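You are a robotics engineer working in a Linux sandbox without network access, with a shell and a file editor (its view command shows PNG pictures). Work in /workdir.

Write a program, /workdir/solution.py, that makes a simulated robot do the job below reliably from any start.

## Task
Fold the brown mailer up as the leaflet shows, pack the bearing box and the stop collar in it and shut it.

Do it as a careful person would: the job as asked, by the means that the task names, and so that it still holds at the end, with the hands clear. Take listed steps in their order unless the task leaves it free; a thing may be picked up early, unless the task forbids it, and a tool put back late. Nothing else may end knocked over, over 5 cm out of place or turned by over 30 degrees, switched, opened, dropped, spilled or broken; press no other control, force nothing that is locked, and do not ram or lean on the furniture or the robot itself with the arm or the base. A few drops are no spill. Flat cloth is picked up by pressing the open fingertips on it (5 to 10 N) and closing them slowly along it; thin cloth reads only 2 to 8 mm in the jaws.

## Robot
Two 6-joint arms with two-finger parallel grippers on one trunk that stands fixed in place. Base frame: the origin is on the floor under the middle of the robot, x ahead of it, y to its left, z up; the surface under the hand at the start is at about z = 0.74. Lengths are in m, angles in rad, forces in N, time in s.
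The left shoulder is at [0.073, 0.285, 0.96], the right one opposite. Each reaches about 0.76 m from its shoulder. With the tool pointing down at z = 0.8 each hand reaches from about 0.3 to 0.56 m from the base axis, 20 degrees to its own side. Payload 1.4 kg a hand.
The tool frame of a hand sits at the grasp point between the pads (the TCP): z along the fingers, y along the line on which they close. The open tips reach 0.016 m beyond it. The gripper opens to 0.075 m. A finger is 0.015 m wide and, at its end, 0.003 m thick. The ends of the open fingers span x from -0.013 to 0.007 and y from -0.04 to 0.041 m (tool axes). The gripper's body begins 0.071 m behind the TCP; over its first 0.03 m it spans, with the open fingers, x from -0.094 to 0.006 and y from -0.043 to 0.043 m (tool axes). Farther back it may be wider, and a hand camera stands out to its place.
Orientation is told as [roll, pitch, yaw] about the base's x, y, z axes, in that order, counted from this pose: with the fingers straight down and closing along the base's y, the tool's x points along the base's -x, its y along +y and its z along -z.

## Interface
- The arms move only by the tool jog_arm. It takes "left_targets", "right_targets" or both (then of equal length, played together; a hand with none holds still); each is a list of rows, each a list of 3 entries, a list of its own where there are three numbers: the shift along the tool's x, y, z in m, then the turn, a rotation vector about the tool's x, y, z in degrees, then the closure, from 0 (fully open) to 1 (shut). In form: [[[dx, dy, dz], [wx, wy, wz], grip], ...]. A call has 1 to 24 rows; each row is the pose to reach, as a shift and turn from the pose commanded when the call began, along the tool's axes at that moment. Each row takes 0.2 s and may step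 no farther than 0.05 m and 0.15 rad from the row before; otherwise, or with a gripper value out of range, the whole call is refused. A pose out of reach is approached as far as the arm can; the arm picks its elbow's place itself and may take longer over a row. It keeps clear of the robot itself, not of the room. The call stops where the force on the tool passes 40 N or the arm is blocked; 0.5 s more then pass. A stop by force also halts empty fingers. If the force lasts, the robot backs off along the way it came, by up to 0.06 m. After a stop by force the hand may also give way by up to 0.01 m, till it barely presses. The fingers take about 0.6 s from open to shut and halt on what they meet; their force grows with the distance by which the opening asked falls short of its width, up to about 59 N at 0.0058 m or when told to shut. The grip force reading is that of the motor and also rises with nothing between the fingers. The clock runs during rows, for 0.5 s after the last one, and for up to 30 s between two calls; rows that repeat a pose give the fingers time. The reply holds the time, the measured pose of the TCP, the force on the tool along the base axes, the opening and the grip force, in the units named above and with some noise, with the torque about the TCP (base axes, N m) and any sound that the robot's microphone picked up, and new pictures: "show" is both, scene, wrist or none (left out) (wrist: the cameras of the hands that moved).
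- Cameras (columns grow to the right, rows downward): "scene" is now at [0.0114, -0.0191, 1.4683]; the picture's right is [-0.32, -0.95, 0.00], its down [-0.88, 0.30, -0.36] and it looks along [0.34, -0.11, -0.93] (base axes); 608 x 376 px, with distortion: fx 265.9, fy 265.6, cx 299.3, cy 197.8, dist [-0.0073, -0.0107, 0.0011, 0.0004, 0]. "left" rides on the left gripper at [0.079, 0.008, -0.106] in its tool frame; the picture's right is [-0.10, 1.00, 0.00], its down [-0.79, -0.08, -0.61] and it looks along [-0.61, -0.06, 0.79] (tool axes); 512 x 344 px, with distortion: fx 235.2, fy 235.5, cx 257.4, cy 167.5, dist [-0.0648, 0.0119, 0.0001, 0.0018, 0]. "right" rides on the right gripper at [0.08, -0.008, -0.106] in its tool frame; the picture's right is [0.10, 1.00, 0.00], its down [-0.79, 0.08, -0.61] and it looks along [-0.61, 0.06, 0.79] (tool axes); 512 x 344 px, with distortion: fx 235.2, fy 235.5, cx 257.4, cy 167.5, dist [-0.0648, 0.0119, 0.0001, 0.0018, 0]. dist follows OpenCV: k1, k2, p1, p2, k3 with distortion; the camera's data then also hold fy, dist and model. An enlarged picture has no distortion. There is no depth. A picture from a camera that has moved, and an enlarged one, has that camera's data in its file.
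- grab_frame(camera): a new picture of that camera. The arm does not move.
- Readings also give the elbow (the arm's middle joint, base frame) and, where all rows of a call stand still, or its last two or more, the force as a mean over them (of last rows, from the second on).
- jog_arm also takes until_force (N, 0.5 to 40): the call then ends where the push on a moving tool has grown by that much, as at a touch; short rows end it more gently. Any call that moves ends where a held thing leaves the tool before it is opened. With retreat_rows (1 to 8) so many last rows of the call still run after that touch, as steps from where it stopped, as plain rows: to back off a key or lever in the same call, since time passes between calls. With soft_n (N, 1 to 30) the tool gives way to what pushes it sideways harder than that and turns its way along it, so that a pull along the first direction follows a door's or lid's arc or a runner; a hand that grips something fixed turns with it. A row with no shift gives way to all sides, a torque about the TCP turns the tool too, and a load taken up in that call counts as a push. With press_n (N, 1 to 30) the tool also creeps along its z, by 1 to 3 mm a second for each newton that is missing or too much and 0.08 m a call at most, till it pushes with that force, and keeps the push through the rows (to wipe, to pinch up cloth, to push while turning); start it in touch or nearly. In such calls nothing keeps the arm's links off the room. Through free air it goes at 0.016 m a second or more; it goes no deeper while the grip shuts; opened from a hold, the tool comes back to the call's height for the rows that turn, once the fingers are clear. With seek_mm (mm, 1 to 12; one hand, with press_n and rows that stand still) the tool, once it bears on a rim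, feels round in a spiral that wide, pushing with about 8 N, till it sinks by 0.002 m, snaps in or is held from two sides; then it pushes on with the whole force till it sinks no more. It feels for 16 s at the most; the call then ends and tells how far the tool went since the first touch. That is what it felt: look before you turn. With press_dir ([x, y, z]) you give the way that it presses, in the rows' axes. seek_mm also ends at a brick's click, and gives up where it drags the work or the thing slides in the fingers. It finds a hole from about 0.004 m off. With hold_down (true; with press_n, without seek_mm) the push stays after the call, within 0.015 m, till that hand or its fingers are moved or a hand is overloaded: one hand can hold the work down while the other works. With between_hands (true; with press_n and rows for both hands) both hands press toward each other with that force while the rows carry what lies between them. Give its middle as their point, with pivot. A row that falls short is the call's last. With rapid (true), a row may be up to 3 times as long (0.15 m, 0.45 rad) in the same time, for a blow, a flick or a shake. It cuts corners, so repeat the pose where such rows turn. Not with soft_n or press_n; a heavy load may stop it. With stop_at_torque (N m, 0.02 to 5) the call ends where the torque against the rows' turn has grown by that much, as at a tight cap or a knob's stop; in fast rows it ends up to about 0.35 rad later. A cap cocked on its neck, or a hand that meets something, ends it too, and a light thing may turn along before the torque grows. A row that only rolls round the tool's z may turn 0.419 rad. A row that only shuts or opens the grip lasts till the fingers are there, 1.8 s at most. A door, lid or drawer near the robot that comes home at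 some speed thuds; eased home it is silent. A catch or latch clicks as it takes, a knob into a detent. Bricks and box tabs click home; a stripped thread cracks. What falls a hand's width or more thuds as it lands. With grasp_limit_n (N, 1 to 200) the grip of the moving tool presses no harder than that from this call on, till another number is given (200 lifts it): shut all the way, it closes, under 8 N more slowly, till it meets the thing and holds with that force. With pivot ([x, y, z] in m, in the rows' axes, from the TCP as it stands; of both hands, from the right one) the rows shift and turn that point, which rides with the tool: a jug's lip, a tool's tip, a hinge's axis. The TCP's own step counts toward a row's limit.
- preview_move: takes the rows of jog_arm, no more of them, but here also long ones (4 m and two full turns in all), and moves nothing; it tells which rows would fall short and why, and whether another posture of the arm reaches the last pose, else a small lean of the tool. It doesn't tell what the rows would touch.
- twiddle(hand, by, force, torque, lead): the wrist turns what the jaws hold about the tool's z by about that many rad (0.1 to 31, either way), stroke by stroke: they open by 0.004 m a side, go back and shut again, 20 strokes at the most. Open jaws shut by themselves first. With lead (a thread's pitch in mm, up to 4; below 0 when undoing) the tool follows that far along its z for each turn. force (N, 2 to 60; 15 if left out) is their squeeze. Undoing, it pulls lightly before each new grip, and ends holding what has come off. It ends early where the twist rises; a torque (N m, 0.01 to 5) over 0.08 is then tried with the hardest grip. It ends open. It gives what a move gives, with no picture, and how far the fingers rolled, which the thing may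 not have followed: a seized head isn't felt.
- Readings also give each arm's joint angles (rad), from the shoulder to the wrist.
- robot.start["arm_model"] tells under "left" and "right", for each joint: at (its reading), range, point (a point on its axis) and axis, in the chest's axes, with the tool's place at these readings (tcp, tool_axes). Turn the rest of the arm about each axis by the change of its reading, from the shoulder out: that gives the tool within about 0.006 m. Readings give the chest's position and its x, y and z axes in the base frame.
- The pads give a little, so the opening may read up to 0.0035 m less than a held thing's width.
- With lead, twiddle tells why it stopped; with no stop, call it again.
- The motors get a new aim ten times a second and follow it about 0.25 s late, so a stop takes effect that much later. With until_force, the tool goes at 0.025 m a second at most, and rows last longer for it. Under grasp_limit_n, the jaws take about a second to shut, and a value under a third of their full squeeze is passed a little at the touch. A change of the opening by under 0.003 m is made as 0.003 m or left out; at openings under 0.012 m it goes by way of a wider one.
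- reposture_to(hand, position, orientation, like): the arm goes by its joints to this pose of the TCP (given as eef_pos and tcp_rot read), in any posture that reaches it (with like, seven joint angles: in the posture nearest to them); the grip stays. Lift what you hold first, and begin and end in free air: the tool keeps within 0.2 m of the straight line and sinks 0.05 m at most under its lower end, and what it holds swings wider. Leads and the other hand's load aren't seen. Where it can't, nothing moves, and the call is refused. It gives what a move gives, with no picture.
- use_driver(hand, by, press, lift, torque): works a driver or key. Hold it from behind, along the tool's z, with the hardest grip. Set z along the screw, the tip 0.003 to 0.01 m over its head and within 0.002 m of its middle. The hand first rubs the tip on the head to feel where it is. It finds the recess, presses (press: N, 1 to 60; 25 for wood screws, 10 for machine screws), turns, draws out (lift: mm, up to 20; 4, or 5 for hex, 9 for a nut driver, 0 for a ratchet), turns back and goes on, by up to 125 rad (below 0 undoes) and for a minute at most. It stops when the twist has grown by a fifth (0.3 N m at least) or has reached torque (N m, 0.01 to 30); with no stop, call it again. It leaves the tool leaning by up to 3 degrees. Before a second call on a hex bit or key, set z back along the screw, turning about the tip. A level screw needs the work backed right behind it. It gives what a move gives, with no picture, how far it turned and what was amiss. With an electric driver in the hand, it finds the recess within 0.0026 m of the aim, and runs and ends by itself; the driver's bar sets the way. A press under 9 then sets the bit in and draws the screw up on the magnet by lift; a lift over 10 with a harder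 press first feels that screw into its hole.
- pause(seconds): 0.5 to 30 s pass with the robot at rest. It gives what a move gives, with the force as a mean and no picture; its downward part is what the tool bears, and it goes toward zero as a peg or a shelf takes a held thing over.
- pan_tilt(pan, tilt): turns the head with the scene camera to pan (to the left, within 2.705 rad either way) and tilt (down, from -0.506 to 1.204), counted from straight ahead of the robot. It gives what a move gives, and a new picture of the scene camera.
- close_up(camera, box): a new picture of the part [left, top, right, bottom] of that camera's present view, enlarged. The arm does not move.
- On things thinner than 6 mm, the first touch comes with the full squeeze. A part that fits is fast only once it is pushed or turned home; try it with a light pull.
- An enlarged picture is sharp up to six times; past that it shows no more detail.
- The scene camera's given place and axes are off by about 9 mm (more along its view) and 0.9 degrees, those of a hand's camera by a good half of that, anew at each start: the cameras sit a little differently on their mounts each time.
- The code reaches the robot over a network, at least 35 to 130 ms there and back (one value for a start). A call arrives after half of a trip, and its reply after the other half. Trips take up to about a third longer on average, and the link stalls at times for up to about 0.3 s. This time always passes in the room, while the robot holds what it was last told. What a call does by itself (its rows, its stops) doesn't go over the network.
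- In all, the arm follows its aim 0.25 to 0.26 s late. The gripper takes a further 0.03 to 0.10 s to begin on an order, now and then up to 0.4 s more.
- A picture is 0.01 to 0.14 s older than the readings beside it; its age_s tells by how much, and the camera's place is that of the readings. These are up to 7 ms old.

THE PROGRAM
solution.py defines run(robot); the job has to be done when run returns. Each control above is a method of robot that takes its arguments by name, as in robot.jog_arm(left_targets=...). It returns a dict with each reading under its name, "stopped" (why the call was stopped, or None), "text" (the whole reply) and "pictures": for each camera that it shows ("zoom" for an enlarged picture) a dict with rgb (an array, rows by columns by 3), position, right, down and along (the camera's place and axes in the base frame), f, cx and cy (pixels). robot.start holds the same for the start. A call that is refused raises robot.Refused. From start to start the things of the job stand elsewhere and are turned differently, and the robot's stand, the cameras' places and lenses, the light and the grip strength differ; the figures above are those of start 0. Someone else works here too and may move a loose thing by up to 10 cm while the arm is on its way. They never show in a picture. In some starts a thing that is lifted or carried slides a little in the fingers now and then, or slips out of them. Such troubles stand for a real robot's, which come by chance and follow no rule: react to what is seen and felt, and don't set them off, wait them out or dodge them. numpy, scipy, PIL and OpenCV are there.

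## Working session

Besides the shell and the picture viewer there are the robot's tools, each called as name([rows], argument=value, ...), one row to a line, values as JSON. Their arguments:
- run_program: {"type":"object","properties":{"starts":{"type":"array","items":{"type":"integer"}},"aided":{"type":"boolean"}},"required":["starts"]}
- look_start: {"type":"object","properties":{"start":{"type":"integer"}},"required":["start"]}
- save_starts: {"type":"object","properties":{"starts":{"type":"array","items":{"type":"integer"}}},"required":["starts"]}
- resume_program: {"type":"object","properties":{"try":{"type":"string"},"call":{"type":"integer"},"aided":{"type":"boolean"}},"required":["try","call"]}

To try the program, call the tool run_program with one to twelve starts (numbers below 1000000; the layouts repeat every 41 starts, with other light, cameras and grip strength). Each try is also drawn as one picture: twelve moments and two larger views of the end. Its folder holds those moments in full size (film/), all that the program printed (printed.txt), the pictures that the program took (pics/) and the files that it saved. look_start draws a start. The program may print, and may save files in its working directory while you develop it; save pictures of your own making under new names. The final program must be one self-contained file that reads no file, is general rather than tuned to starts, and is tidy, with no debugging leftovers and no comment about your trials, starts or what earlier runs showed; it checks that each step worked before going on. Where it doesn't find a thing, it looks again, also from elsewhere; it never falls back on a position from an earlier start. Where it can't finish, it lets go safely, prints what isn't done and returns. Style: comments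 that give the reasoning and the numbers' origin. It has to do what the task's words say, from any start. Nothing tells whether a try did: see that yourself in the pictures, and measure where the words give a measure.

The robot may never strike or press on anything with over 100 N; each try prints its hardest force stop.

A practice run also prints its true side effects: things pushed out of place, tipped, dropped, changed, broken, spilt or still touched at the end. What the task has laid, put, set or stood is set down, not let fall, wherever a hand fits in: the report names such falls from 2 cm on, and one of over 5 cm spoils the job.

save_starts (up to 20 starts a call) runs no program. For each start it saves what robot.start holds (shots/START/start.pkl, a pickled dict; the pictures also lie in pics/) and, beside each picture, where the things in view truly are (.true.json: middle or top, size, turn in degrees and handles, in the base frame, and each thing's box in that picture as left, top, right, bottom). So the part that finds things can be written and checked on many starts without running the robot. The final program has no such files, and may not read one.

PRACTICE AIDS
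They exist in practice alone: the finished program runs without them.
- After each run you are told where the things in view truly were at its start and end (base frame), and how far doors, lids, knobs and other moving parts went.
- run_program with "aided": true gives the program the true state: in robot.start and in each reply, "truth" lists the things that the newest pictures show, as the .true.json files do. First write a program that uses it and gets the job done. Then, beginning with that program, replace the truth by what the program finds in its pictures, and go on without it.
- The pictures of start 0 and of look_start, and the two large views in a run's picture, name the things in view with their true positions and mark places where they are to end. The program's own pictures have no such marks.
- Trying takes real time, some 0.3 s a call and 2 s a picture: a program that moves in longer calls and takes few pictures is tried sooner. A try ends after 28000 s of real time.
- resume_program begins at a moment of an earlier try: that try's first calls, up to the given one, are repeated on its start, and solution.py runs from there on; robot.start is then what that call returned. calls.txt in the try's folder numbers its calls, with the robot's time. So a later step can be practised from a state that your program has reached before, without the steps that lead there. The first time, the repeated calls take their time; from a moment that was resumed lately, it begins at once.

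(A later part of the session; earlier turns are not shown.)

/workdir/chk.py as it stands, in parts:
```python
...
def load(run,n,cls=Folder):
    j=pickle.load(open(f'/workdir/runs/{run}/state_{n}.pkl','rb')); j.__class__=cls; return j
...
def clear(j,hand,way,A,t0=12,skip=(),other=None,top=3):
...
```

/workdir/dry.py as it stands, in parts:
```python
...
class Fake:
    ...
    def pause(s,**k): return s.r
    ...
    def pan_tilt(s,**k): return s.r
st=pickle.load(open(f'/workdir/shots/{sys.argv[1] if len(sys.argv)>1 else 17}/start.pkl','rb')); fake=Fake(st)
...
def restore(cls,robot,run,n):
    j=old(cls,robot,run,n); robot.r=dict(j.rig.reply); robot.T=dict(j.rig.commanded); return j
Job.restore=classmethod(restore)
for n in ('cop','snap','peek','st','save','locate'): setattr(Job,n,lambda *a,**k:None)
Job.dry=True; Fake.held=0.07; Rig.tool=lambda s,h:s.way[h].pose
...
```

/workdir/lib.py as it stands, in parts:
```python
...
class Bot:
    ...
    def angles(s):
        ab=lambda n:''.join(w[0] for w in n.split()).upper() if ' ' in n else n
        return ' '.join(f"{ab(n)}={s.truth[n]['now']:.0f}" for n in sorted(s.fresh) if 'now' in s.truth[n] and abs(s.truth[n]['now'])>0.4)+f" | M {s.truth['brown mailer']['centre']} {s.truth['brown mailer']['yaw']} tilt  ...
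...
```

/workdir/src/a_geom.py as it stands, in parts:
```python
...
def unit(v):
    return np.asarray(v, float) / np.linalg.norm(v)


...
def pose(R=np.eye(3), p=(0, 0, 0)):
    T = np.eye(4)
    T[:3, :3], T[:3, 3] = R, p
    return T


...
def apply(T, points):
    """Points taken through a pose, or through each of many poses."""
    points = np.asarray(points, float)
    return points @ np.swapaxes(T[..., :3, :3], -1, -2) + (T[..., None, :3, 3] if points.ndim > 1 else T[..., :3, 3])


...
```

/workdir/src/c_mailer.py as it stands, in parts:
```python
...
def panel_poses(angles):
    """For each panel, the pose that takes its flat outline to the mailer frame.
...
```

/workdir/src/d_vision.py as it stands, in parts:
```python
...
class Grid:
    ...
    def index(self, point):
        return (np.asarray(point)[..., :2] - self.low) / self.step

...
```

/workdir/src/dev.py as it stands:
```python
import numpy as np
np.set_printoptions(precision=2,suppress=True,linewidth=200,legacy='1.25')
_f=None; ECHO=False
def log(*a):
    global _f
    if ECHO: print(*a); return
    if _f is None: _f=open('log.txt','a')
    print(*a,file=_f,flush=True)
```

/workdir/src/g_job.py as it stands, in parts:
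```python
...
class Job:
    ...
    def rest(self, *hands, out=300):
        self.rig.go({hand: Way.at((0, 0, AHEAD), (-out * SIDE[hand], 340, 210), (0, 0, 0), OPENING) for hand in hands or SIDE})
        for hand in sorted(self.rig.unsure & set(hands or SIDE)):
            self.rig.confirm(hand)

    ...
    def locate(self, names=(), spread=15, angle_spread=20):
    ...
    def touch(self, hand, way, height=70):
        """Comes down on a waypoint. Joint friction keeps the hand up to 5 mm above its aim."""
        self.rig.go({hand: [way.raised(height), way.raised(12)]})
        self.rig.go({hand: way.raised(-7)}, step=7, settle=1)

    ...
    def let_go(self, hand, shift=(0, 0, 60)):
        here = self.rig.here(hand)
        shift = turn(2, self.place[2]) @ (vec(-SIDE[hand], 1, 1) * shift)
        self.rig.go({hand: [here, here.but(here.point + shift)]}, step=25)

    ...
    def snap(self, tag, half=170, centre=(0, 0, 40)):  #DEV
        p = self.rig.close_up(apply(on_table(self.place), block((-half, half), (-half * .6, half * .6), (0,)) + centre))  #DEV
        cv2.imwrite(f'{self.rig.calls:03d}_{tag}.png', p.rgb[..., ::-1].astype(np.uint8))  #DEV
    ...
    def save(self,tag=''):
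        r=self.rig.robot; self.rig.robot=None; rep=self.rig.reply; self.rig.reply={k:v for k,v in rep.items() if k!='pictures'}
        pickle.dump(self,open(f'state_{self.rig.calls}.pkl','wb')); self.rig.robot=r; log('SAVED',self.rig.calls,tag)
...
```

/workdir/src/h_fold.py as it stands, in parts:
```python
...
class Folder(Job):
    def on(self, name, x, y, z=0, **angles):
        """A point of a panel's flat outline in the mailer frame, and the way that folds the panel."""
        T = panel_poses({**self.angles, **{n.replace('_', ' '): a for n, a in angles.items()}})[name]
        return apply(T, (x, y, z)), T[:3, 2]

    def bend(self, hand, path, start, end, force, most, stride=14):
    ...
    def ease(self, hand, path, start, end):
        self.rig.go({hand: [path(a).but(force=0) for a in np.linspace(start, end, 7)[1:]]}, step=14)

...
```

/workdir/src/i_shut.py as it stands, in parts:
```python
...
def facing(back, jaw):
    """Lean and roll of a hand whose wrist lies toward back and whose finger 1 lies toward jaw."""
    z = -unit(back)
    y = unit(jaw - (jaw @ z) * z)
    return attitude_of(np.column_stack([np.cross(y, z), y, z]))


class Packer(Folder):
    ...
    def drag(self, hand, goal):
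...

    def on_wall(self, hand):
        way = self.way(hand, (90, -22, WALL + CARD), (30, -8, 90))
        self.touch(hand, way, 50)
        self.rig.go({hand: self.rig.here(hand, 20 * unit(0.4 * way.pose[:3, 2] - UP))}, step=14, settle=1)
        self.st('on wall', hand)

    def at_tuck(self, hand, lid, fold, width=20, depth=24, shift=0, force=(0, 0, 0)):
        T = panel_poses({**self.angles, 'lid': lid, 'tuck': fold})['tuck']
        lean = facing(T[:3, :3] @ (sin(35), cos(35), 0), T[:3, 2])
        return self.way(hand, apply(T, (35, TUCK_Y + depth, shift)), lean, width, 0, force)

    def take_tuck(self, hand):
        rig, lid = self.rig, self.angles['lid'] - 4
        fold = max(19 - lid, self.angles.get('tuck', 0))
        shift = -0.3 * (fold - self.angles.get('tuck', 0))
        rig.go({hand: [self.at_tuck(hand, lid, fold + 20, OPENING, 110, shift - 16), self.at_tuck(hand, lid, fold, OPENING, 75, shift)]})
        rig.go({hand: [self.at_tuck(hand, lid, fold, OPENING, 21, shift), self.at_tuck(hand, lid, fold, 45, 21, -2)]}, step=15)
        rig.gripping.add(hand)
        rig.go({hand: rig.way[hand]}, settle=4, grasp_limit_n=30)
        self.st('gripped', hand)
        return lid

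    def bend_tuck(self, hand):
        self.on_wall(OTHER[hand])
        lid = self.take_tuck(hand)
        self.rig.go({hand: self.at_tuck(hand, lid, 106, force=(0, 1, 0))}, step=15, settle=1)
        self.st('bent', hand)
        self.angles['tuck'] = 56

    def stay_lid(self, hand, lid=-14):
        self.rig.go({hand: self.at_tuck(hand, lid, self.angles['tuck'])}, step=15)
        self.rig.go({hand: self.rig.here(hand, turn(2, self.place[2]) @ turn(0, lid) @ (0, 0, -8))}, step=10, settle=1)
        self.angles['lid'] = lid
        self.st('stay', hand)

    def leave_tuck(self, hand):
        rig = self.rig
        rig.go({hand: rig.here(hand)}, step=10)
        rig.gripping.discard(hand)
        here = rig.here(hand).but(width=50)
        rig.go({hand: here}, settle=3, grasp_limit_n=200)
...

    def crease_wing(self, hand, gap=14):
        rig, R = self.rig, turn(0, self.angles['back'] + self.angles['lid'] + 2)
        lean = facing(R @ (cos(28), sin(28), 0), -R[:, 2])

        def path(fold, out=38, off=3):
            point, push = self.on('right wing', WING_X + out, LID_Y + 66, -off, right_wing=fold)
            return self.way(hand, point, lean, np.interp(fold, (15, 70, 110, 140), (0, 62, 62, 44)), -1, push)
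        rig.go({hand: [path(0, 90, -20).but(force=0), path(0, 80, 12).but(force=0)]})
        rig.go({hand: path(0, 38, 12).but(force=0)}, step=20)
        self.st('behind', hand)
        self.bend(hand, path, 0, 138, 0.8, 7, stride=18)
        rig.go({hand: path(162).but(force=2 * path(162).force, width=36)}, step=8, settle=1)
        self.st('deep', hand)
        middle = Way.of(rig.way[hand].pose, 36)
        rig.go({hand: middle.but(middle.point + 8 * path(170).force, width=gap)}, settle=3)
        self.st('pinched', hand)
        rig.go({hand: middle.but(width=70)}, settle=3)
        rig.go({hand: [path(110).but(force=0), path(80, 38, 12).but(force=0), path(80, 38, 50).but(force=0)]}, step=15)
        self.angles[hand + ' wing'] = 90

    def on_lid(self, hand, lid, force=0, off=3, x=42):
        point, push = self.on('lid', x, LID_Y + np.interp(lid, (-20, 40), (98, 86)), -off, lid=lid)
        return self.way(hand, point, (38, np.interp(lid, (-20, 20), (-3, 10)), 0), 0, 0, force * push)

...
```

```bash
cd /workdir && python3 - <<'E'
s=open('src/i_shut.py').read()
a=s.index("    def on_wall(self, hand):"); b=s.index("    def crease_wing(")
s=s[:a]+'''    def on_wall(self, hand):
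        way = self.way(hand, (91, -22, WALL + CARD), (30, -8, 0))
        self.touch(hand, way, 50)
        self.rig.go({hand: self.rig.here(hand, 26 * unit(0.4 * way.pose[:3, 2] - UP))}, step=14, settle=1)
        self.st('on wall', hand)

    def at_tuck(self, hand, lid, fold, slant, width=20, back=0, shift=0):
        T = panel_poses({**self.angles, 'lid': lid, 'tuck': fold})['tuck']
        wrist = vec(sin(slant), cos(slant), 0)
        lean = facing(T[:3, :3] @ wrist, T[:3, 2])
        return self.way(hand, apply(T, (35, TUCK_Y + 21, shift) + back * wrist), lean, width)

    def take_tuck(self, hand, tilt, slant, squeeze):
        rig, lid = self.rig, self.angles['lid'] - 4
        fold = max(tilt - lid, self.angles.get('tuck', 0))
        shift = -0.3 * (fold - self.angles.get('tuck', 0))
        rig.go({hand: [self.at_tuck(hand, lid, fold + 20, slant, OPENING, 110, shift - 16),
                       self.at_tuck(hand, lid, fold, slant, OPENING, 70, shift)]})
        rig.go({hand: [self.at_tuck(hand, lid, fold, slant, OPENING, 0, shift), self.at_tuck(hand, lid, fold, slant, 45, 0, -2)]}, step=15)
        rig.gripping.add(hand)
        rig.go({hand: rig.way[hand]}, settle=4, grasp_limit_n=squeeze)
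        self.st('gripped', hand)
        self.angles['lid'] = lid
        return lid

    def leave_tuck(self, hand):
        rig = self.rig
        rig.go({hand: rig.here(hand)}, step=10)
        rig.gripping.discard(hand)
        here = rig.here(hand).but(width=60)
        rig.go({hand: here}, settle=3, grasp_limit_n=200)
        rig.go({hand: here.but(here.point - 75 * here.pose[:3, 2])}, step=25)

    def fold_wing(self, hand):
        self.take_tuck(OTHER[hand], 2, 58, 45)
        self.crease_wing(hand)
        self.leave_tuck(OTHER[hand])

    def bend_tuck(self, hand):
        self.on_wall(OTHER[hand])
        lid = self.take_tuck(hand, 19, 35, 30)
        self.rig.go({hand: self.at_tuck(hand, min(lid, -25), 106, 35)}, step=15, settle=1)
        self.st('bent', hand)
        self.rig.go({hand: self.at_tuck(hand, lid, 58, 35)}, step=15)
        self.leave_tuck(hand)
        self.angles['tuck'] = 56

'''+s[b:]
a=s.index("    def on_lid(self")
s=s[:a]+'''    def lower_lid(self, hand):
        rig, start = self.rig, self.angles['lid']

        def path(lid, off=3, x=42):
            point, push = self.on('lid', x, LID_Y + 92, -off, lid=lid)
            return self.way(hand, point, (np.interp(lid, (10, 70), (42, 20)), -3, 0), 0, 0, push)
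        rig.go({hand: [path(start, -10, 170).but(force=0), path(start, 18, 130).but(force=0), path(start, 18).but(force=0)]}, step=30)
        reached = self.bend(hand, path, start, 78, 0.8, 6, stride=18)
        self.ease(hand, path, reached, 25)
        self.let_go(hand, (60, 0, 50))
        self.angles['lid'] = 40
        return reached

    def tuck_in(self, hand):
        rig, start = self.rig, self.angles['lid']

        def finger(lid, fold, off=2.5):
            point, push = self.on('tuck', -12, TUCK_Y + 38, -off, lid=lid, tuck=fold)
            return self.way(hand, point, (26, -24, 90), 56, 1, push)

        def path(fold):
            return finger(np.interp(fold, (56, 112), (start, 53)), fold)
        rig.go({hand: [finger(start, 56, 70).but(force=0), finger(start, 56, 14).but(force=0)]}, step=30)
        self.bend(hand, path, 56, 116, 0.5, 7, stride=15)
        force = np.linalg.norm(rig.way[hand].force)
        for lid in (58, 63, 68):
            way = finger(lid, 115)
            rig.go({hand: way.but(force=force * way.force)}, step=5, settle=1)
            self.st(f'enter {lid}', hand)
        self.snap('entered', 130, (0, 0, 70))

        def presser(lid, force):
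            point, push = self.on('lid', -12, LID_Y + 58, -2.5, lid=lid)
            return self.way(hand, point, (18, 0, 90), OPENING, -1, force * push)
        for lid, force in ((70, 3), (80, 5), (91, 8), (91, 14)):
            rig.go({hand: presser(lid, force)}, step=7, settle=1)
            self.st(f'lid {lid} clicks {rig.clicks}', hand)
        self.let_go(hand)
        self.angles.update(lid=90, tuck=90)
'''
open('src/i_shut.py','w').write(s)
E
cat > solution.py <<'E'
import sys; sys.path.insert(0,'/workdir/src')
from i_shut import *
def run(robot):
    j=Packer.restore(robot,'062_start17',409); rig=j.rig; R,Lh='right','left'; rig.calls=408
    try:
        j.drag(R,vec(396,0,-90)); j.rest(R); j.locate(['lid'])
        j.fold_wing(Lh); j.rest(); j.locate(['lid','tuck','left wing']); j.save()
        j.fold_wing(R); j.rest(); j.locate(['lid','tuck','left wing','right wing']); j.snap('wing',200,(0,30,90)); j.save()
        j.bend_tuck(R); j.rest(R); j.locate(['lid','tuck']); j.save()
        if j.lower_lid(R)<70 and not getattr(j,'dry',0): return
        j.rest(R); j.locate(['lid','tuck']); j.snap('lowered',160,(0,0,70)); j.save()
        j.tuck_in(R); j.let_go(Lh,(40,0,60)); j.rest(); robot.pause(seconds=5); rig.calls+=1; j.snap('shut'); j.st('end')
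    finally:
        robot.pan_tilt(pan=2.5,tilt=-0.5)
E
NOLID=1 ./dry.py 17 2>&1 | tail -30
```

```text
REACH 419 left 1.2 [  5.  68.  58.  87.  59. -80.]
REACH 440 right -10.3 [ -5.  72.  52.  93. -59.  81.]
Traceback (most recent call last):
  File "/workdir/./dry.py", line 47, in <module>
    os.chdir('/tmp/dry'); runpy.run_path('/workdir/solution.py')['run'](fake); print('dry ok, t=%.0f'%fake.r['t'])
                          ~~~~~~~~~~~~~~~~~~~~~~~~~~~~~~~~~~~~~~~~~~~~~^^^^^^
  File "/workdir/solution.py", line 8, in run
    j.fold_wing(R); j.rest(); j.locate(['lid','tuck','left wing','right wing']); j.snap('wing',200,(0,30,90)); j.save()
    ~~~~~~~~~~~^^^
  File "/workdir/src/i_shut.py", line 82, in fold_wing
    self.crease_wing(hand)
    ~~~~~~~~~~~~~~~~^^^^^^
  File "/workdir/src/i_shut.py", line 101, in crease_wing
    rig.go({hand: [path(0, 90, -20).but(force=0), path(0, 80, 12).but(force=0)]})
    ~~~~~~^^^^^^^^^^^^^^^^^^^^^^^^^^^^^^^^^^^^^^^^^^^^^^^^^^^^^^^^^^^^^^^^^^^^^^^
  File "/workdir/src/f_rig.py", line 143, in go
    self.play(rows + rows[-1:] * settle, **options)
    ~~~~~~~~~^^^^^^^^^^^^^^^^^^^^^^^^^^^^^^^^^^^^^^
  File "/workdir/src/f_rig.py", line 155, in play
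    self.check(rows)  #DEV
    ~~~~~~~~~~^^^^^^
  File "/workdir/./dry.py", line 35, in check
    oldcheck(rig,rows); j=JOB[0] if JOB else None
    ~~~~~~~~^^^^^^^^^^
  File "/workdir/src/f_rig.py", line 237, in check
    if m<-4: raise Failed('reach')
             ^^^^^^^^^^^^^^^^^^^^^
a_geom.Failed: reach
```

```bash
cd /workdir && sed -i "s/turn(0, self.angles\['back'\] + self.angles\['lid'\] + 2)/turn(0, max(self.angles['back'] + self.angles['lid'] + 2, 71))/" src/i_shut.py && python3 - <<'E'
s=open('dry.py').read()
s=s.replace("for n in ('cop','snap','peek','st','save','locate'): setattr(Job,n,lambda *a,**k:None)","for n in ('cop','snap','peek','st','save'): setattr(Job,n,lambda *a,**k:None)\ndef loc(j,*a,**k):\n    if -40<j.angles.get('lid',0)<-10: j.angles['lid']=-23\nJob.locate=loc")
open('dry.py','w').write(s)
E
NOLID=1 ./dry.py 17 2>&1 | tail -30
```

```text
dry ok, t=892
```

resume_program(try="062_start17", call=408, aided=true)

```text
start 17: the program crashed; ended at 856 s after 69 calls; force stops 0; side effects: spares mailer left roll is still touched; picture: runs/070_start17/film.png
truly, at the start (base frame, m): brown mailer middle [0.416, -0.052, 0.741], turned -105.0 degrees; bearing box middle [0.534, 0.222, 0.749], turned 45.0 degrees; brown mailer inside top [0.42, -0.053, 0.743], turned -105.0 degrees; stop collar middle [0.528, -0.239, 0.748], turned 26.0 degrees; brown mailer right inner wall middle [0.367, -0.24, 0.742], turned to -0.0 degrees (shut 90.0, open 0.0); brown mailer right wall top middle [0.376, -0.207, 0.742], turned to -0.0 degrees (shut 90.0, open 0.0); brown mailer right outer wall middle [0.385, -0.173, 0.742], turned to 0.0 degrees (shut 90.0, open 0.0); brown mailer right front ear middle [0.303, -0.141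, 0.742], turned to 0.0 degrees (shut 90.0, open 0.0); brown mailer left inner wall middle [0.465, 0.136, 0.742], turned to 0.0 degrees (shut 90.0, open 0.0)
truly, at the end (base frame, m): brown mailer middle [0.429, -0.001, 0.741], turned -90.0 degrees; bearing box middle [0.413, 0.02, 0.752], turned 1.0 degrees; brown mailer inside top [0.433, -0.001, 0.743], turned -90.0 degrees; stop collar middle [0.421, -0.047, 0.751], turned 117.0 degrees; brown mailer left wall top middle [0.429, 0.088, 0.805], turned to 87.3 degrees (shut 90.0, open 0.0); brown mailer left outer wall middle [0.429, 0.092, 0.773], turned to 90.4 degrees (shut 90.0, open 0.0); brown mailer left inner wall middle [0.429, 0.085, 0.774], turned to 92.0 degrees (shut 90.0, open 0.0); brown mailer left lid wing middle [0.488, 0.08, 0.864], turned to 91.4 degrees (shut 90.0, open 0.0); brown mailer front wall middle [0.372, -0.001, 0.773], turned to 89.5 degrees (shut 90.0, open 0.0); brown mailer back wall middle [0.486, -0.002, 0.773], turned to 89.4 degrees (shut 90.0, open 0.0); brown mailer lid middle [0.509, -0.002, 0.855], turned to -23.9 degrees (shut 90.0, open 0.0); brown mailer tuck flap middle [0.518, -0.002, 0.929], turned to 52.4 degrees (shut 90.0, open 0.0); brown mailer right wall top middle [0.429, -0.091, 0.805], turned to 87.0 degrees (shut 90.0, open 0.0); brown mailer right inner wall middle [0.429, -0.088, 0.774], turned to 92.3 degrees (shut 90.0, open 0.0); brown mailer right outer wall middle [0.429, -0.095, 0.773], turned to 89.6 degrees (shut 90.0, open 0.0); brown mailer right lid wing middle [0.488, -0.083, 0.864], turned to 90.9 degrees (shut 90.0, open 0.0)
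truly, parts that move: brown mailer right inner wall turns from 90 (shut) to 0 (open) degrees: -0 at the start, -0 to 92.3 on the way, 92.3 at the end; brown mailer right wall top turns from 90 (shut) to 0 (open) degrees: -0 at the start, -0 to 87.1 on the way, 87 at the end; brown mailer right outer wall turns from 90 (shut) to 0 (open) degrees: 0 at the start, 0 to 89.6 on the way, 89.6 at the end; brown mailer right front ear turns from 90 (shut) to 0 (open) degrees: 0 at the start, 0 to 0 on the way, 0 at the end; brown mailer left inner wall turns from 90 (shut) to 0 (open) degrees: 0 at the start, 0 to 92.1 on the way, 92 at the end; brown mailer right lid wing turns from 90 (shut) to 0 (open) degrees: 18.2 at the start, 18.2 to 172 on the way, 90.9 at the end; brown mailer left wall top turns from 90 (shut) to 0 (open) degrees: 87.4 at the start, 87.3 to 87.4 on the way, 87.3 at the end; brown mailer left lid wing turns from 90 (shut) to 0 (open) degrees: 0 at the start, 0 to 172 on the way, 91.4 at the end
Traceback (most recent call last):
  File "solution.py", line 10, in run
    if j.lower_lid(R)<70 and not getattr(j,'dry',0): return
       ~~~~~~~~~~~^^^
  File "/workdir/src/i_shut.py", line 120, in lower_lid
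    rig.go({hand: [path(start, -10, 170).but(force=0), path(start, 18, 130).but(force=0), path(start, 18).but(force=0)]}, step=30)
    ~~~~~~^^^^^^^^^^^^^^^^^^^^^^^^^^^^^^^^^^^^^^^^^^^^^^^^^^^^^^^^^^^^^^^^^^^^^^^^^^^^^^^^^^^^^^^^^^^^^^^^^^^^^^^^^^^^^^^^^^^^^^^^
  File "/workdir/src/f_rig.py", line 143, in go
    self.play(rows + rows[-1:] * settle, **options)
    ~~~~~~~~~^^^^^^^^^^^^^^^^^^^^^^^^^^^^^^^^^^^^^^
  File "/workdir/src/f_rig.py", line 155, in play
    self.check(rows)  #DEV
    ~~~~~~~~~~^^^^^^
  File "/workdir/src/f_rig.py", line 237, in check
    if m<-4: raise Failed('reach')
             ^^^^^^^^^^^^^^^^^^^^^
a_geom.Failed: reach
```

```bash
cd /workdir && W=260 ./r2 90 2>&1 | tail -75; ./vv 2 0.8; ls runs/070_start17
```

```text
/workdir/runs/070_start17/
411 738s front wall r [30.1 -56.2 43.7] e[0 0 2] F[0.5 0 0.4] w2.9 | lid=-26 RLW=18 M[434, -6, 742] -93.0
412 740s dragged r [29.4 -50.4 43.7] e[-1 6 2] F[-0.1 1.5 1] w2.9 | lid=-26 RLW=18 M[400, -1, 742] -91.0 tilt 1
locate [403.6 0.3 -90.7 -22.6] moved [7.6 0.3 -0.7] 188 0.87 | lid=-27 RLW=18 M[399, -1, 741] -91.0
419 755s gripped r [35.6 108.4 183.8] e[1 -5 2] F[0.7 0.2 1.4] w2.1 | lid=-23 RLW=18 TF=21 M[406, -1, 741] -91.0
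421 761s behind l [-120.2 100.4 114.4] e[-0 -0 -2] F[0.7 -0.1 1.3] w0.0 | lid=-23 RLW=18 TF=21 M[407, 0, 741] -91.0
422 762s bend 12 f0.8 l [-119.1 83.9 121] e[-0 1 -6] F[-1.2 3.5 -2] w2.0 | LLW=13 lid=-23 RLW=18 TF=21 M[407, 0, 742] -91.0
423 764s bend 22 f1.3 l [-118.6 77.2 123.1] e[-2 1 -7] F[-1.6 2.1 -2.3] w16.6 | LLW=17 lid=-22 RLW=18 TF=20 M[405, 1, 742] -90.0
424 765s bend 31 f2.0 l [-117.2 71.1 124.4] e[-4 0 -9] F[-2.4 1.2 -2.8] w28.3 | LLW=25 lid=-22 RLW=18 TF=20 M[404, 1, 742] -90.0 tilt 1
425 766s bend 44 f2.9 l [-112.6 64.2 128] e[-3 -3 -7] F[-2.4 1 -1.5] w38.1 | LLW=40 lid=-22 RLW=18 TF=20 M[404, 1, 742] -90.0 tilt 1
426 768s bend 65 f3.3 l [-101.6 58.4 136] e[1 -4 -2] F[-0.9 1.1 -0.6] w52.6 | LLW=66 lid=-22 RLW=18 TF=19 M[404, 1, 742] -90.0 tilt 1
427 770s bend 85 f3.1 l [-88.1 56 137.7] e[2 -1 -3] F[-2.4 0.6 -0.6] w62.5 | LLW=89 lid=-22 RLW=18 TF=20 M[405, 1, 742] -90.0
428 771s bend 106 f2.9 l [-74.6 55.7 137] e[2 -1 -3] F[-1.3 -0.3 -0.3] w62.5 | LLW=111 lid=-22 RLW=18 TF=20 M[406, 0, 742] -91.0
429 772s bend 126 f2.6 l [-62.6 61.1 134.6] e[1 -0 -4] F[-1.6 -1.9 0.4] w53.6 | LLW=132 lid=-22 RLW=18 TF=20 M[406, 0, 741] -91.0
430 774s bend 145 f2.4 l [-55.9 70.9 131.9] e[-2 3 -3] F[-2.9 -1.1 0.5] w43.9 | LLW=150 lid=-22 RLW=18 TF=20 M[407, 0, 741] -91.0
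431 775s deep l [-50.3 79.7 128.7] e[-4 2 -1] F[-0.6 -1.6 1.6] w36.1 | LLW=166 lid=-22 RLW=18 TF=20 M[408, 0, 741] -91.0
432 776s pinched l [-47.1 97.1 125] e[-2 -4 5] F[-1.4 -3.6 1.4] w14.3 | LLW=172 lid=-21 RLW=18 TF=21 M[416, -1, 741] -92.0
locate [419.9 -0.8 -91 -18.4 5.7 91.5] moved [16.3 -1 -0.3] 194 0.92 | LLW=91 lid=-24 RLW=18 TF=9 M[416, -1, 741] -92.0
SAVED 439 
442 796s gripped l [-35.4 102 183.4] e[-0 -4 -2] F[-0.5 0.1 0.4] w2.1 | LLW=91 lid=-22 RLW=18 TF=20 M[419, -1, 741] -92.0
REACH 443 right 0.3 [-6 68 56 83 -60 81]
444 801s behind r [121.7 98.9 118.7] e[2 2 -1] F[0.7 3.4 -0.2] w0.0 | LLW=91 lid=-22 RLW=18 TF=20 M[420, -2, 741] -91.0
445 802s bend 18 f0.8 r [119.5 77.7 127.4] e[0 -0 -1] F[0.6 3 -0.6] w2.0 | LLW=91 lid=-22 RLW=18 TF=20 M[420, -2, 741] -91.0
446 804s bend 32 f0.8 r [118 68.4 131.1] e[3 1 -2] F[0.7 0.9 0.7] w23.8 | LLW=91 lid=-22 RLW=32 TF=20 M[420, -2, 741] -92.0
447 806s bend 44 f1.3 r [112.4 62 132.5] e[4 1 -3] F[1.6 2.2 -0.9] w39.5 | LLW=91 lid=-22 RLW=43 TF=20 M[420, -2, 741] -92.0
448 807s bend 57 f1.9 r [105.4 57.3 134.5] e[3 1 -3] F[2.6 1.2 -0.6] w53.3 | LLW=91 lid=-22 RLW=56 TF=20 M[420, -2, 741] -92.0
449 808s bend 72 f2.3 r [96.4 54 136.3] e[2 1 -3] F[2.1 0.5 -0.1] w61.7 | LLW=91 lid=-21 RLW=71 TF=20 M[420, -2, 741] -92.0
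450 810s bend 88 f2.6 r [86.3 51.2 136.9] e[1 -0 -3] F[1.7 0.2 -1.1] w61.7 | LLW=91 lid=-21 RLW=88 TF=20 M[420, -2, 741] -92.0
451 810s bend 105 f2.8 r [75.3 51.8 137.4] e[1 -0 -3] F[2.1 -3.8 1.1] w61.7 | LLW=91 lid=-21 RLW=104 TF=20 M[420, -2, 741] -92.0
452 812s bend 124 f2.9 r [65.1 57.7 134.4] e[1 2 -4] F[1.4 0.4 -1] w54.0 | LLW=91 lid=-21 RLW=124 TF=20 M[421, -2, 741] -91.0
453 813s bend 142 f2.8 r [57.9 65.5 133.8] e[4 3 -1] F[1.5 -1.7 1.1] w44.1 | LLW=91 lid=-21 RLW=139 TF=20 M[422, -1, 741] -91.0
454 814s deep r [51.9 75.8 130.9] e[5 3 0] F[1.8 -2.7 1.1] w36.4 | LLW=91 lid=-21 RLW=159 TF=20 M[423, -1, 741] -91.0
455 816s pinched r [48.6 93.7 125.5] e[3 -3 4] F[1.4 -3.4 1.3] w14.6 | LLW=91 lid=-20 RLW=172 TF=20 M[428, -1, 741] -91.0
locate [432.6 -0.2 -89.8 -18.7 9.7 91.5 91.6] moved [12.8 0.5 1.2] 193 0.94 | LLW=91 lid=-24 RLW=91 TF=9 M[428, -1, 741] -91.0
SAVED 463 
466 832s on wall l [-88.1 -19.8 67.2] e[3 1 0] F[-2.3 -0.6 24.9] w0.0 | LLW=91 lid=-24 TF=9 M[428, -1, 741] -91.0
469 842s gripped r [34.8 96.8 186.5] e[-0 -4 2] F[0 0.6 1.2] w2.3 | LLW=91 lid=-23 RLW=91 TF=38 M[429, -1, 741] -90.0
470 844s bent r [36.4 89.2 167.4] e[1 1 1] F[2.3 -0.6 1.5] w2.3 | LLW=91 lid=-26 RLW=91 TF=104 M[429, -1, 741] -90.0
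locate [433.2 -0.6 -89.4 -18.8 48.8] moved [0.6 -0.3 0.4] 165 0.93 | LLW=91 lid=-24 TF=52 M[429, -1, 741] -90.0
SAVED 476 
REACH 477 right -18.0 [15 69 26 69 -40 20]
28.07:04
463_wing.png
calls.txt
film
film.png
log.txt
pics
printed.txt
solution.py
state_439.pkl
state_463.pkl
state_476.pkl
```

```bash
cd /workdir && cat > /tmp/t1.py <<'E'
import sys; sys.path.insert(0,'/workdir')
from chk import *
from i_shut import *
j=load('070_start17',476,Packer); print(j.angles,j.place)
hold=j.rig.way['left']
for X in (395,433):
  j.place=vec(X,0,-90)
  for lid,off,x in ((-26,18,130),(-26,18,62),(-26,3,62),(0,3,62),(25,3,62),(50,3,62),(78,3,62)):
    for lean in ((50,-12,0),(60,-12,0),(60,-15,30),(35,-10,0)):
        p,push=j.on('lid',x,LID_Y+85,-off,lid=lid)
        w=j.way('right',p,lean,0,0)
        print(X,lid,off,x,clear(j,'right',w,{**j.angles,'lid':lid},top=2))
E
python3 /tmp/t1.py
```

```text
{'back': 88, 'right wing': 91.5585086152887, 'front': 88, 'lid': -18.812706359275904, 'left back ear': 90, 'right back ear': 90, 'left front ear': 90, 'right front ear': 90, 'left outer': 90, 'left top': 90, 'left inner': 90, 'right outer': 90, 'right top': 90, 'right inner': 90, 'left wing': 91.47400212521094, 'tuck': 48.83516323977025} [433.21  -0.58 -89.42]
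395 -26 18 130 [130 114 131] [ 50 -12   0]  | tab=144 ik=39
395 -26 18 130 [130 114 131] [ 60 -12   0]  | tab=128 ik=28
395 -26 18 130 [130 114 131] [ 60 -15  30]  | tab=106 ik=29
395 -26 18 130 [130 114 131] [ 35 -10   0]  | tab=160 ik=37
395 -26 18 62 [ 62 114 131] [ 50 -12   0] lid=-1@25 RW=-1@28 | tab=144 ik=42
395 -26 18 62 [ 62 114 131] [ 60 -12   0] lid=-1@29 RW=-1@29 | tab=128 ik=32
395 -26 18 62 [ 62 114 131] [ 60 -15  30] lid=-1@28 RW=-1@28 | tab=106 ik=34
395 -26 18 62 [ 62 114 131] [ 35 -10   0] tuck=-1@35 lid=-0@29 | tab=160 ik=38
395 -26 3 62 [ 62 101 138] [ 50 -12   0] RW=-1@27 lid=-1@13 | tab=151 ik=42
395 -26 3 62 [ 62 101 138] [ 60 -12   0] lid=-1@20 RW=-1@27 | tab=135 ik=32
395 -26 3 62 [ 62 101 138] [ 60 -15  30] lid=-1@17 RW=-1@21 | tab=113 ik=34
395 -26 3 62 [ 62 101 138] [ 35 -10   0] lid=-1@19 tuck=-1@49 | tab=167 ik=42
395 0 3 62 [ 62  65 149] [ 50 -12   0] lid=-1@31 RW=-1@22 | tab=162 ik=43
395 0 3 62 [ 62  65 149] [ 60 -12   0] lid=-1@20 RW=-1@22 | tab=146 ik=33
395 0 3 62 [ 62  65 149] [ 60 -15  30] RW=-1@28 lid=-1@24 | tab=125 ik=35
395 0 3 62 [ 62  65 149] [ 35 -10   0] lid=-1@20 tuck=-0@31 | tab=178 ik=46
395 25 3 62 [ 62  28 144] [ 50 -12   0] RW=-1@23 lid=-1@18 | tab=156 ik=43
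395 25 3 62 [ 62  28 144] [ 60 -12   0] RW=-1@22 lid=-1@25 | tab=141 ik=33
395 25 3 62 [ 62  28 144] [ 60 -15  30] lid=-1@17 RW=-0@22 | tab=119 ik=36
395 25 3 62 [ 62  28 144] [ 35 -10   0] lid=-1@12 RW=0@29 | tab=173 ik=53
395 50 3 62 [ 62  -2 124] [ 50 -12   0] lid=0@13 RW=1@22 | tab=136 ik=44
395 50 3 62 [ 62  -2 124] [ 60 -12   0] lid=-1@13 RW=0@22 | tab=121 ik=34
395 50 3 62 [ 62  -2 124] [ 60 -15  30] lid=-1@13 RW=0@20 | tab=99 ik=36
395 50 3 62 [ 62  -2 124] [ 35 -10   0] lid=2@13 RW=5@22 | tab=152 ik=58
395 78 3 62 [ 62 -23  88] [ 50 -12   0] lid=3@12 RW=6@18 | tab=101 ik=44
395 78 3 62 [ 62 -23  88] [ 60 -12   0] lid=2@12 RW=3@22 | tab=85 ik=34
395 78 3 62 [ 62 -23  88] [ 60 -15  30] lid=1@13 RW=2@20 | tab=63 ik=37
395 78 3 62 [ 62 -23  88] [ 35 -10   0] lid=6@12 RW=10@18 | tab=117 ik=57
433 -26 18 130 [130 114 131] [ 50 -12   0]  | tab=144 ik=33
433 -26 18 130 [130 114 131] [ 60 -12   0]  | tab=128 ik=28
433 -26 18 130 [130 114 131] [ 60 -15  30]  | tab=106 ik=29
433 -26 18 130 [130 114 131] [ 35 -10   0]  | tab=160 ik=21
433 -26 18 62 [ 62 114 131] [ 50 -12   0] lid=-1@25 RW=-1@28 | tab=144 ik=34
433 -26 18 62 [ 62 114 131] [ 60 -12   0] lid=-1@29 RW=-1@29 | tab=128 ik=32
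433 -26 18 62 [ 62 114 131] [ 60 -15  30] lid=-1@28 RW=-1@28 | tab=106 ik=34
433 -26 18 62 [ 62 114 131] [ 35 -10   0] tuck=-1@35 lid=-0@29 | tab=160 ik=16
433 -26 3 62 [ 62 101 138] [ 50 -12   0] RW=-1@27 lid=-1@13 | tab=151 ik=40
433 -26 3 62 [ 62 101 138] [ 60 -12   0] lid=-1@20 RW=-1@27 | tab=135 ik=32
433 -26 3 62 [ 62 101 138] [ 60 -15  30] lid=-1@17 RW=-1@21 | tab=113 ik=34
433 -26 3 62 [ 62 101 138] [ 35 -10   0] lid=-1@19 tuck=-1@49 | tab=167 ik=24
433 0 3 62 [ 62  65 149] [ 50 -12   0] lid=-1@31 RW=-1@22 | tab=162 ik=42
433 0 3 62 [ 62  65 149] [ 60 -12   0] lid=-1@20 RW=-1@22 | tab=146 ik=32
433 0 3 62 [ 62  65 149] [ 60 -15  30] RW=-1@28 lid=-1@24 | tab=125 ik=34
433 0 3 62 [ 62  65 149] [ 35 -10   0] lid=-1@20 tuck=-0@31 | tab=178 ik=40
433 25 3 62 [ 62  28 144] [ 50 -12   0] RW=-1@23 lid=-1@18 | tab=156 ik=43
433 25 3 62 [ 62  28 144] [ 60 -12   0] RW=-1@22 lid=-1@25 | tab=141 ik=33
433 25 3 62 [ 62  28 144] [ 60 -15  30] lid=-1@17 RW=-0@22 | tab=119 ik=35
433 25 3 62 [ 62  28 144] [ 35 -10   0] lid=-1@12 RW=0@29 | tab=173 ik=47
433 50 3 62 [ 62  -2 124] [ 50 -12   0] lid=0@13 RW=1@22 | tab=136 ik=43
433 50 3 62 [ 62  -2 124] [ 60 -12   0] lid=-1@13 RW=0@22 | tab=121 ik=33
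433 50 3 62 [ 62  -2 124] [ 60 -15  30] lid=-1@13 RW=0@20 | tab=99 ik=35
433 50 3 62 [ 62  -2 124] [ 35 -10   0] lid=2@13 RW=5@22 | tab=152 ik=56
433 78 3 62 [ 62 -23  88] [ 50 -12   0] lid=3@12 RW=6@18 | tab=101 ik=43
433 78 3 62 [ 62 -23  88] [ 60 -12   0] lid=2@12 RW=3@22 | tab=85 ik=33
433 78 3 62 [ 62 -23  88] [ 60 -15  30] lid=1@13 RW=2@20 | tab=63 ik=36
433 78 3 62 [ 62 -23  88] [ 35 -10   0] lid=6@12 RW=10@18 | tab=117 ik=58
```

```bash
cd /workdir && python3 - <<'E'
s=open('src/i_shut.py').read()
s=s.replace('''        def path(lid, off=3, x=42):
            point, push = self.on('lid', x, LID_Y + 92, -off, lid=lid)
            return self.way(hand, point, (np.interp(lid, (10, 70), (42, 20)), -3, 0), 0, 0, push)
        rig.go({hand: [path(start, -10, 170).but(force=0), path(start, 18, 130).but(force=0), path(start, 18).but(force=0)]}, step=30)''','''        def path(lid, off=4, x=64):
            point, push = self.on('lid', x, LID_Y + 85, -off, lid=lid)
            return self.way(hand, point, (np.interp(lid, (10, 70), (52, 30)), -7, 0), 0, 0, push)
        rig.go({hand: [path(start, -30, 150).but(force=0), path(start, 26, 110).but(force=0), path(start, 26).but(force=0)]}, step=30)''')
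s=s.replace("middle.but(middle.point + 8 * path(170).force, width=gap)","middle.but(width=gap)")
open('src/i_shut.py','w').write(s)
E
cat > solution.py <<'E'
import sys; sys.path.insert(0,'/workdir/src')
from i_shut import *
def run(robot):
    j=Packer.restore(robot,'070_start17',476); rig=j.rig; R,Lh='right','left'
    try:
        if j.lower_lid(R)<70 and not getattr(j,'dry',0): return
        j.rest(R); j.locate(['lid','tuck']); j.snap('lowered',160,(0,0,70)); j.save()
        j.tuck_in(R); j.let_go(Lh,(40,0,60)); j.rest(); robot.pause(seconds=5); rig.calls+=1; j.snap('shut'); j.st('end')
    finally:
        robot.pan_tilt(pan=2.5,tilt=-0.5)
E
NOLID=1 ./dry.py 17 2>&1 | tail -30; tail -4 runs/070_start17/calls.txt | cut -c1-150
```

```text
dry ok, t=898
474 849.5 s jog_arm
475 853.4 s jog_arm
476 853.4 s close_up
477 856.3 s pan_tilt
```

```bash
cd /workdir && cat > solution.py <<'E'
import sys; sys.path.insert(0,'/workdir/src')
from i_shut import *
def run(robot):
    j=Packer.restore(robot,'062_start17',409); rig=j.rig; R,Lh='right','left'; rig.calls=408
    try:
        j.drag(R,vec(386,0,-90)); j.rest(R); j.locate(['lid'])
        j.fold_wing(Lh); j.rest(); j.locate(['lid','tuck','left wing']); j.save()
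        j.fold_wing(R); j.rest(); j.locate(['lid','tuck','left wing','right wing']); j.save()
        j.bend_tuck(R); j.rest(R); j.locate(['lid','tuck']); j.save()
        if j.lower_lid(R)<70 and not getattr(j,'dry',0): return
        j.rest(R); j.locate(['lid','tuck']); j.snap('lowered',160,(0,0,70)); j.save()
        j.tuck_in(R); j.let_go(Lh,(40,0,60)); j.rest(); robot.pause(seconds=5); rig.calls+=1; j.snap('shut'); j.st('end')
    finally:
        robot.pan_tilt(pan=2.5,tilt=-0.5)
E
NOLID=1 ./dry.py 17 2>&1 | tail -30
```

```text
dry ok, t=891
```

resume_program(try="062_start17", call=408, aided=true)

```text
start 17: the program ran to its end; ended at 904 s after 100 calls; force stops 0; side effects: none; picture: runs/071_start17/film.png
truly, at the start (base frame, m): brown mailer middle [0.416, -0.052, 0.741], turned -105.0 degrees; bearing box middle [0.534, 0.222, 0.749], turned 45.0 degrees; brown mailer inside top [0.42, -0.053, 0.743], turned -105.0 degrees; stop collar middle [0.528, -0.239, 0.748], turned 26.0 degrees; brown mailer right inner wall middle [0.367, -0.24, 0.742], turned to -0.0 degrees (shut 90.0, open 0.0); brown mailer right wall top middle [0.376, -0.207, 0.742], turned to -0.0 degrees (shut 90.0, open 0.0); brown mailer right outer wall middle [0.385, -0.173, 0.742], turned to 0.0 degrees (shut 90.0, open 0.0); brown mailer right front ear middle [0.303, -0.141, 0.742], turned to 0.0 degrees (shut 90.0, open 0.0); brown mailer left inner wall middle [0.465, 0.136, 0.742], turned to 0.0 degrees (shut 90.0, open 0.0)
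truly, at the end (base frame, m): brown mailer middle [0.412, -0.002, 0.741], turned -90.0 degrees; bearing box middle [0.399, 0.02, 0.752], turned 1.0 degrees; brown mailer inside top [0.416, -0.002, 0.743], turned -90.0 degrees; stop collar middle [0.407, -0.047, 0.751], turned 117.0 degrees; brown mailer left lid wing middle [0.41, 0.08, 0.821], turned to 90.9 degrees (shut 90.0, open 0.0); brown mailer right lid wing middle [0.41, -0.084, 0.821], turned to 89.7 degrees (shut 90.0, open 0.0); brown mailer left wall top middle [0.412, 0.089, 0.805], turned to 87.3 degrees (shut 90.0, open 0.0); brown mailer right wall top middle [0.412, -0.092, 0.805], turned to 87.0 degrees (shut 90.0, open 0.0); brown mailer left outer wall middle [0.412, 0.092, 0.773], turned to 89.6 degrees (shut 90.0, open 0.0); brown mailer right outer wall middle [0.412, -0.095, 0.773], turned to 89.6 degrees (shut 90.0, open 0.0); brown mailer left inner wall middle [0.412, 0.085, 0.774], turned to 92.0 degrees (shut 90.0, open 0.0); brown mailer right inner wall middle [0.412, -0.088, 0.774], turned to 92.4 degrees (shut 90.0, open 0.0); brown mailer tuck flap middle [0.356, -0.002, 0.864], turned to 60.0 degrees (shut 90.0, open 0.0); brown mailer lid middle [0.425, -0.002, 0.839], turned to 49.8 degrees (shut 90.0, open 0.0); brown mailer front wall middle [0.356, -0.002, 0.773], turned to 90.7 degrees (shut 90.0, open 0.0); brown mailer back wall middle [0.468, -0.002, 0.773], turned to 91.1 degrees (shut 90.0, open 0.0)
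truly, parts that move: brown mailer right inner wall turns from 90 (shut) to 0 (open) degrees: -0 at the start, -0 to 92.4 on the way, 92.4 at the end; brown mailer right wall top turns from 90 (shut) to 0 (open) degrees: -0 at the start, -0 to 87.1 on the way, 87 at the end; brown mailer right outer wall turns from 90 (shut) to 0 (open) degrees: 0 at the start, 0 to 89.6 on the way, 89.6 at the end; brown mailer right front ear turns from 90 (shut) to 0 (open) degrees: 0 at the start, 0 to 89.5 on the way, 89.5 at the end; brown mailer left inner wall turns from 90 (shut) to 0 (open) degrees: 0 at the start, 0 to 92 on the way, 92 at the end; brown mailer right lid wing turns from 90 (shut) to 0 (open) degrees: 18.2 at the start, 18.2 to 167.9 on the way, 89.7 at the end; brown mailer left wall top turns from 90 (shut) to 0 (open) degrees: 87.4 at the start, 87.3 to 87.4 on the way, 87.3 at the end; brown mailer left lid wing turns from 90 (shut) to 0 (open) degrees: 0 at the start, 0 to 170.9 on the way, 90.9 at the end
```

```bash
cd /workdir && W=260 ./r2 90 2>&1 | tail -75 | grep -v "bend [0-9]* f.* [lr] \[.*LW=[0-9]* TF=[12][0-9] " | cut -c1-200; ./vv 2 0.8
```

```text
/workdir/runs/071_start17/
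411 737s front wall r [29.7 -57.1 44] e[-0 -1 2] F[0.5 -0.1 0.4] w2.9 | lid=-26 RLW=18 M[433, -6, 742] -93.0
412 740s dragged r [30.2 -49.7 44.6] e[0 7 3] F[0.5 1.2 2.4] w2.9 | lid=-26 RLW=18 M[390, -2, 743] -91.0 tilt 1
locate [394.4 -1.5 -90.1 -22.4] moved [8.4 -1.5 -0.1] 185 0.89 | lid=-27 RLW=18 M[390, -2, 741] -91.0
419 755s gripped r [35.7 107.4 182.1] e[1 -6 0] F[0 -0.5 0.7] w2.1 | lid=-23 RLW=18 TF=21 M[395, -2, 741] -91.0
421 761s behind l [-120.7 101.1 112.9] e[-1 0 -4] F[-0.9 1.3 -0.9] w0.0 | lid=-23 RLW=18 TF=21 M[396, -2, 741] -91.0
431 774s deep l [-49.4 79.6 131] e[-3 2 2] F[-0.5 -1.3 1.5] w35.7 | LLW=165 lid=-23 RLW=18 TF=20 M[398, -1, 741] -91.0
432 776s pinched l [-47.4 93.7 125.9] e[-1 -1 2] F[-1.1 -0.1 0.5] w13.9 | LLW=171 lid=-22 RLW=18 TF=21 M[402, -2, 741] -91.0
locate [406.3 -1 -90.4 -18.5 5.1 91.1] moved [11.9 0.5 -0.4] 189 0.9 | LLW=91 lid=-24 RLW=18 TF=9 M[402, -2, 741] -91.0
SAVED 439 
442 796s gripped l [-35.2 103.4 185.8] e[-0 -3 0] F[-0.5 0.2 0.7] w2.1 | LLW=91 lid=-22 RLW=18 TF=21 M[405, -1, 741] -91.0
444 801s behind r [122.2 98.7 117.8] e[2 2 -2] F[0.4 1.7 0.3] w0.0 | LLW=91 lid=-22 RLW=18 TF=21 M[405, -2, 741] -91.0
454 814s deep r [53 75.5 129.7] e[6 3 -1] F[1.3 -1.7 -0.2] w36.3 | LLW=91 lid=-22 RLW=159 TF=21 M[408, -1, 741] -91.0
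455 815s pinched r [49.6 89.4 125.9] e[3 -0 1] F[1.2 -1.4 0.6] w14.4 | LLW=91 lid=-22 RLW=168 TF=21 M[411, -1, 741] -90.0
locate [415.6 -0.6 -89.6 -18.4 6.6 91.1 90.3] moved [9.3 0.4 0.9] 193 0.96 | LLW=91 lid=-24 RLW=90 TF=9 M[411, -1, 741] -90.0
SAVED 462 
465 832s on wall l [-87.6 -17.8 68.2] e[4 1 1] F[-2.1 0.8 24.7] w0.0 | LLW=91 lid=-24 TF=9 M[411, -1, 741] -90.0
468 842s gripped r [35 94.6 185.4] e[-0 -5 0] F[0.2 -0.2 0.9] w2.3 | LLW=91 lid=-21 RLW=90 TF=37 M[412, -1, 741] -90.0
469 844s bent r [35.6 88.8 166.4] e[1 1 0] F[2.3 -1.2 0.7] w2.3 | LLW=91 lid=-26 RLW=90 TF=104 M[412, -1, 742] -90.0
locate [416.2 -0.6 -89.4 -18.9 48.7] moved [0.6 0 0.2] 176 0.96 | LLW=91 lid=-24 TF=52 M[412, -1, 741] -90.0
SAVED 475 
477 857s bend -4 f0.8 r [69 69.9 141.9] e[5 3 -7] F[1.8 2.4 -1.3] w0.0 | LLW=91 lid=-3 RLW=90 TF=52 M[412, -1, 741] -90.0
478 858s bend 13 f1.3 r [67.5 46.8 143.2] e[3 2 -5] F[0 2.4 -0.3] w0.0 | LLW=91 lid=11 RLW=90 TF=52 M[412, -1, 741] -90.0
479 860s bend 29 f1.4 r [67.9 25.1 138.2] e[4 4 -3] F[1.3 1.1 -0.6] w0.0 | LLW=91 lid=27 RLW=90 TF=52 M[412, -1, 741] -90.0
480 861s bend 44 f1.7 r [66.7 7.9 126.9] e[3 7 -0] F[0.3 1.7 0.8] w0.0 | LLW=91 lid=42 RLW=90 TF=52 M[412, -1, 741] -90.0
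481 862s bend 62 f2.3 r [66.3 -10.3 108.9] e[2 3 -1] F[0.5 3.3 1.8] w0.0 | LLW=91 lid=60 RLW=90 TF=52 M[412, -1, 741] -90.0
482 863s bend 78 f2.3 r [66 -19.8 88.5] e[2 4 3] F[0.3 1.3 1.8] w0.0 | LLW=91 lid=74 RLW=90 TF=52 M[412, -1, 741] -90.0
locate [416.2 -0.3 -89.5 41.8 48.7] moved [0 0.3 -0.1] 52 0.35 | LLW=91 lid=38 RLW=90 TF=52 M[412, -1, 741] -90.0
SAVED 487 
489 874s bend 66 f0.5 r [-11.7 -53.2 136.7] e[0 -2 5] F[-0.1 -1.4 1.6] w57.5 | LLW=91 lid=42 RLW=90 TF=68 M[412, -1, 741] -90.0
490 875s bend 79 f1.2 r [-11 -54.3 124] e[1 -3 2] F[0.1 -0.7 1.5] w57.5 | LLW=91 lid=46 RLW=90 TF=76 M[412, -1, 741] -90.0
491 876s bend 91 f1.7 r [-10.6 -52.6 112] e[1 -5 1] F[0.6 -1.7 1.5] w57.5 | LLW=91 lid=49 RLW=90 TF=86 M[412, -1, 741] -90.0
492 877s bend 101 f2.4 r [-10.7 -47.5 103.5] e[1 -5 2] F[0.4 -2.6 1.6] w57.5 | LLW=91 lid=51 RLW=90 TF=99 M[412, -2, 741] -90.0
493 878s bend 111 f3.0 r [-9.5 -40 98.7] e[3 -2 2] F[1.6 -4.7 1.7] w57.6 | LLW=91 lid=52 RLW=90 TF=113 M[412, -2, 741] -90.0
494 879s bend 121 f3.4 r [-10.6 -33.2 100.8] e[1 2 4] F[0.5 -3 1.5] w57.6 | LLW=91 lid=51 RLW=90 TF=119 M[412, -2, 741] -90.0
495 880s enter 58 r [-10.5 -31.4 98.2] e[2 9 10] F[0.7 -2.4 1.7] w57.5 | LLW=91 lid=52 RLW=90 TF=123 M[412, -2, 741] -90.0
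496 881s enter 63 r [-10.1 -33.1 89.7] e[2 9 10] F[1 -3.3 2.2] w57.6 | LLW=91 lid=57 RLW=90 TF=124 M[412, -2, 741] -90.0
497 882s enter 68 r [-11.6 -33.2 83.2] e[0 10 12] F[1 -2.7 1.9] w57.5 | LLW=91 lid=61 RLW=90 TF=125 M[412, -2, 741] -90.0
499 885s lid 70 clicks 0 r [-9.1 11.5 89.1] e[3 6 1] F[1.3 0.5 1.3] w72.7 | LLW=91 lid=62 RLW=90 TF=87 M[412, -2, 741] -90.0
500 886s lid 80 clicks 0 r [-11.3 8 77.4] e[1 6 -2] F[-1.1 1.2 3.5] w72.5 | LLW=91 lid=78 RLW=90 TF=70 M[412, -2, 741] -90.0
501 887s lid 91 clicks 0 r [-11.4 9.5 72.5] e[1 9 5] F[-0.1 1.5 8.8] w72.5 | LLW=91 lid=85 RLW=90 TF=59 M[412, -2, 741] -90.0
502 889s lid 91 clicks 0 r [-11.5 8.5 71.5] e[1 8 4] F[-0.9 0.9 12.7] w72.5 | LLW=91 lid=86 RLW=90 TF=54 M[412, -2, 741] -90.0
507 896s end l [-299.5 -73.5 207.4] e[2 -0 -3] F[0.3 -0.1 0.2] w74.5 r [296.8 -75.4 209.6] e[-2 4 -0] F[-0.3 1.7 0.8] w75.0 | LLW=91 lid=50 RLW=90 TF=60 M[412, -2, 741] -90.0
28.07:10
```

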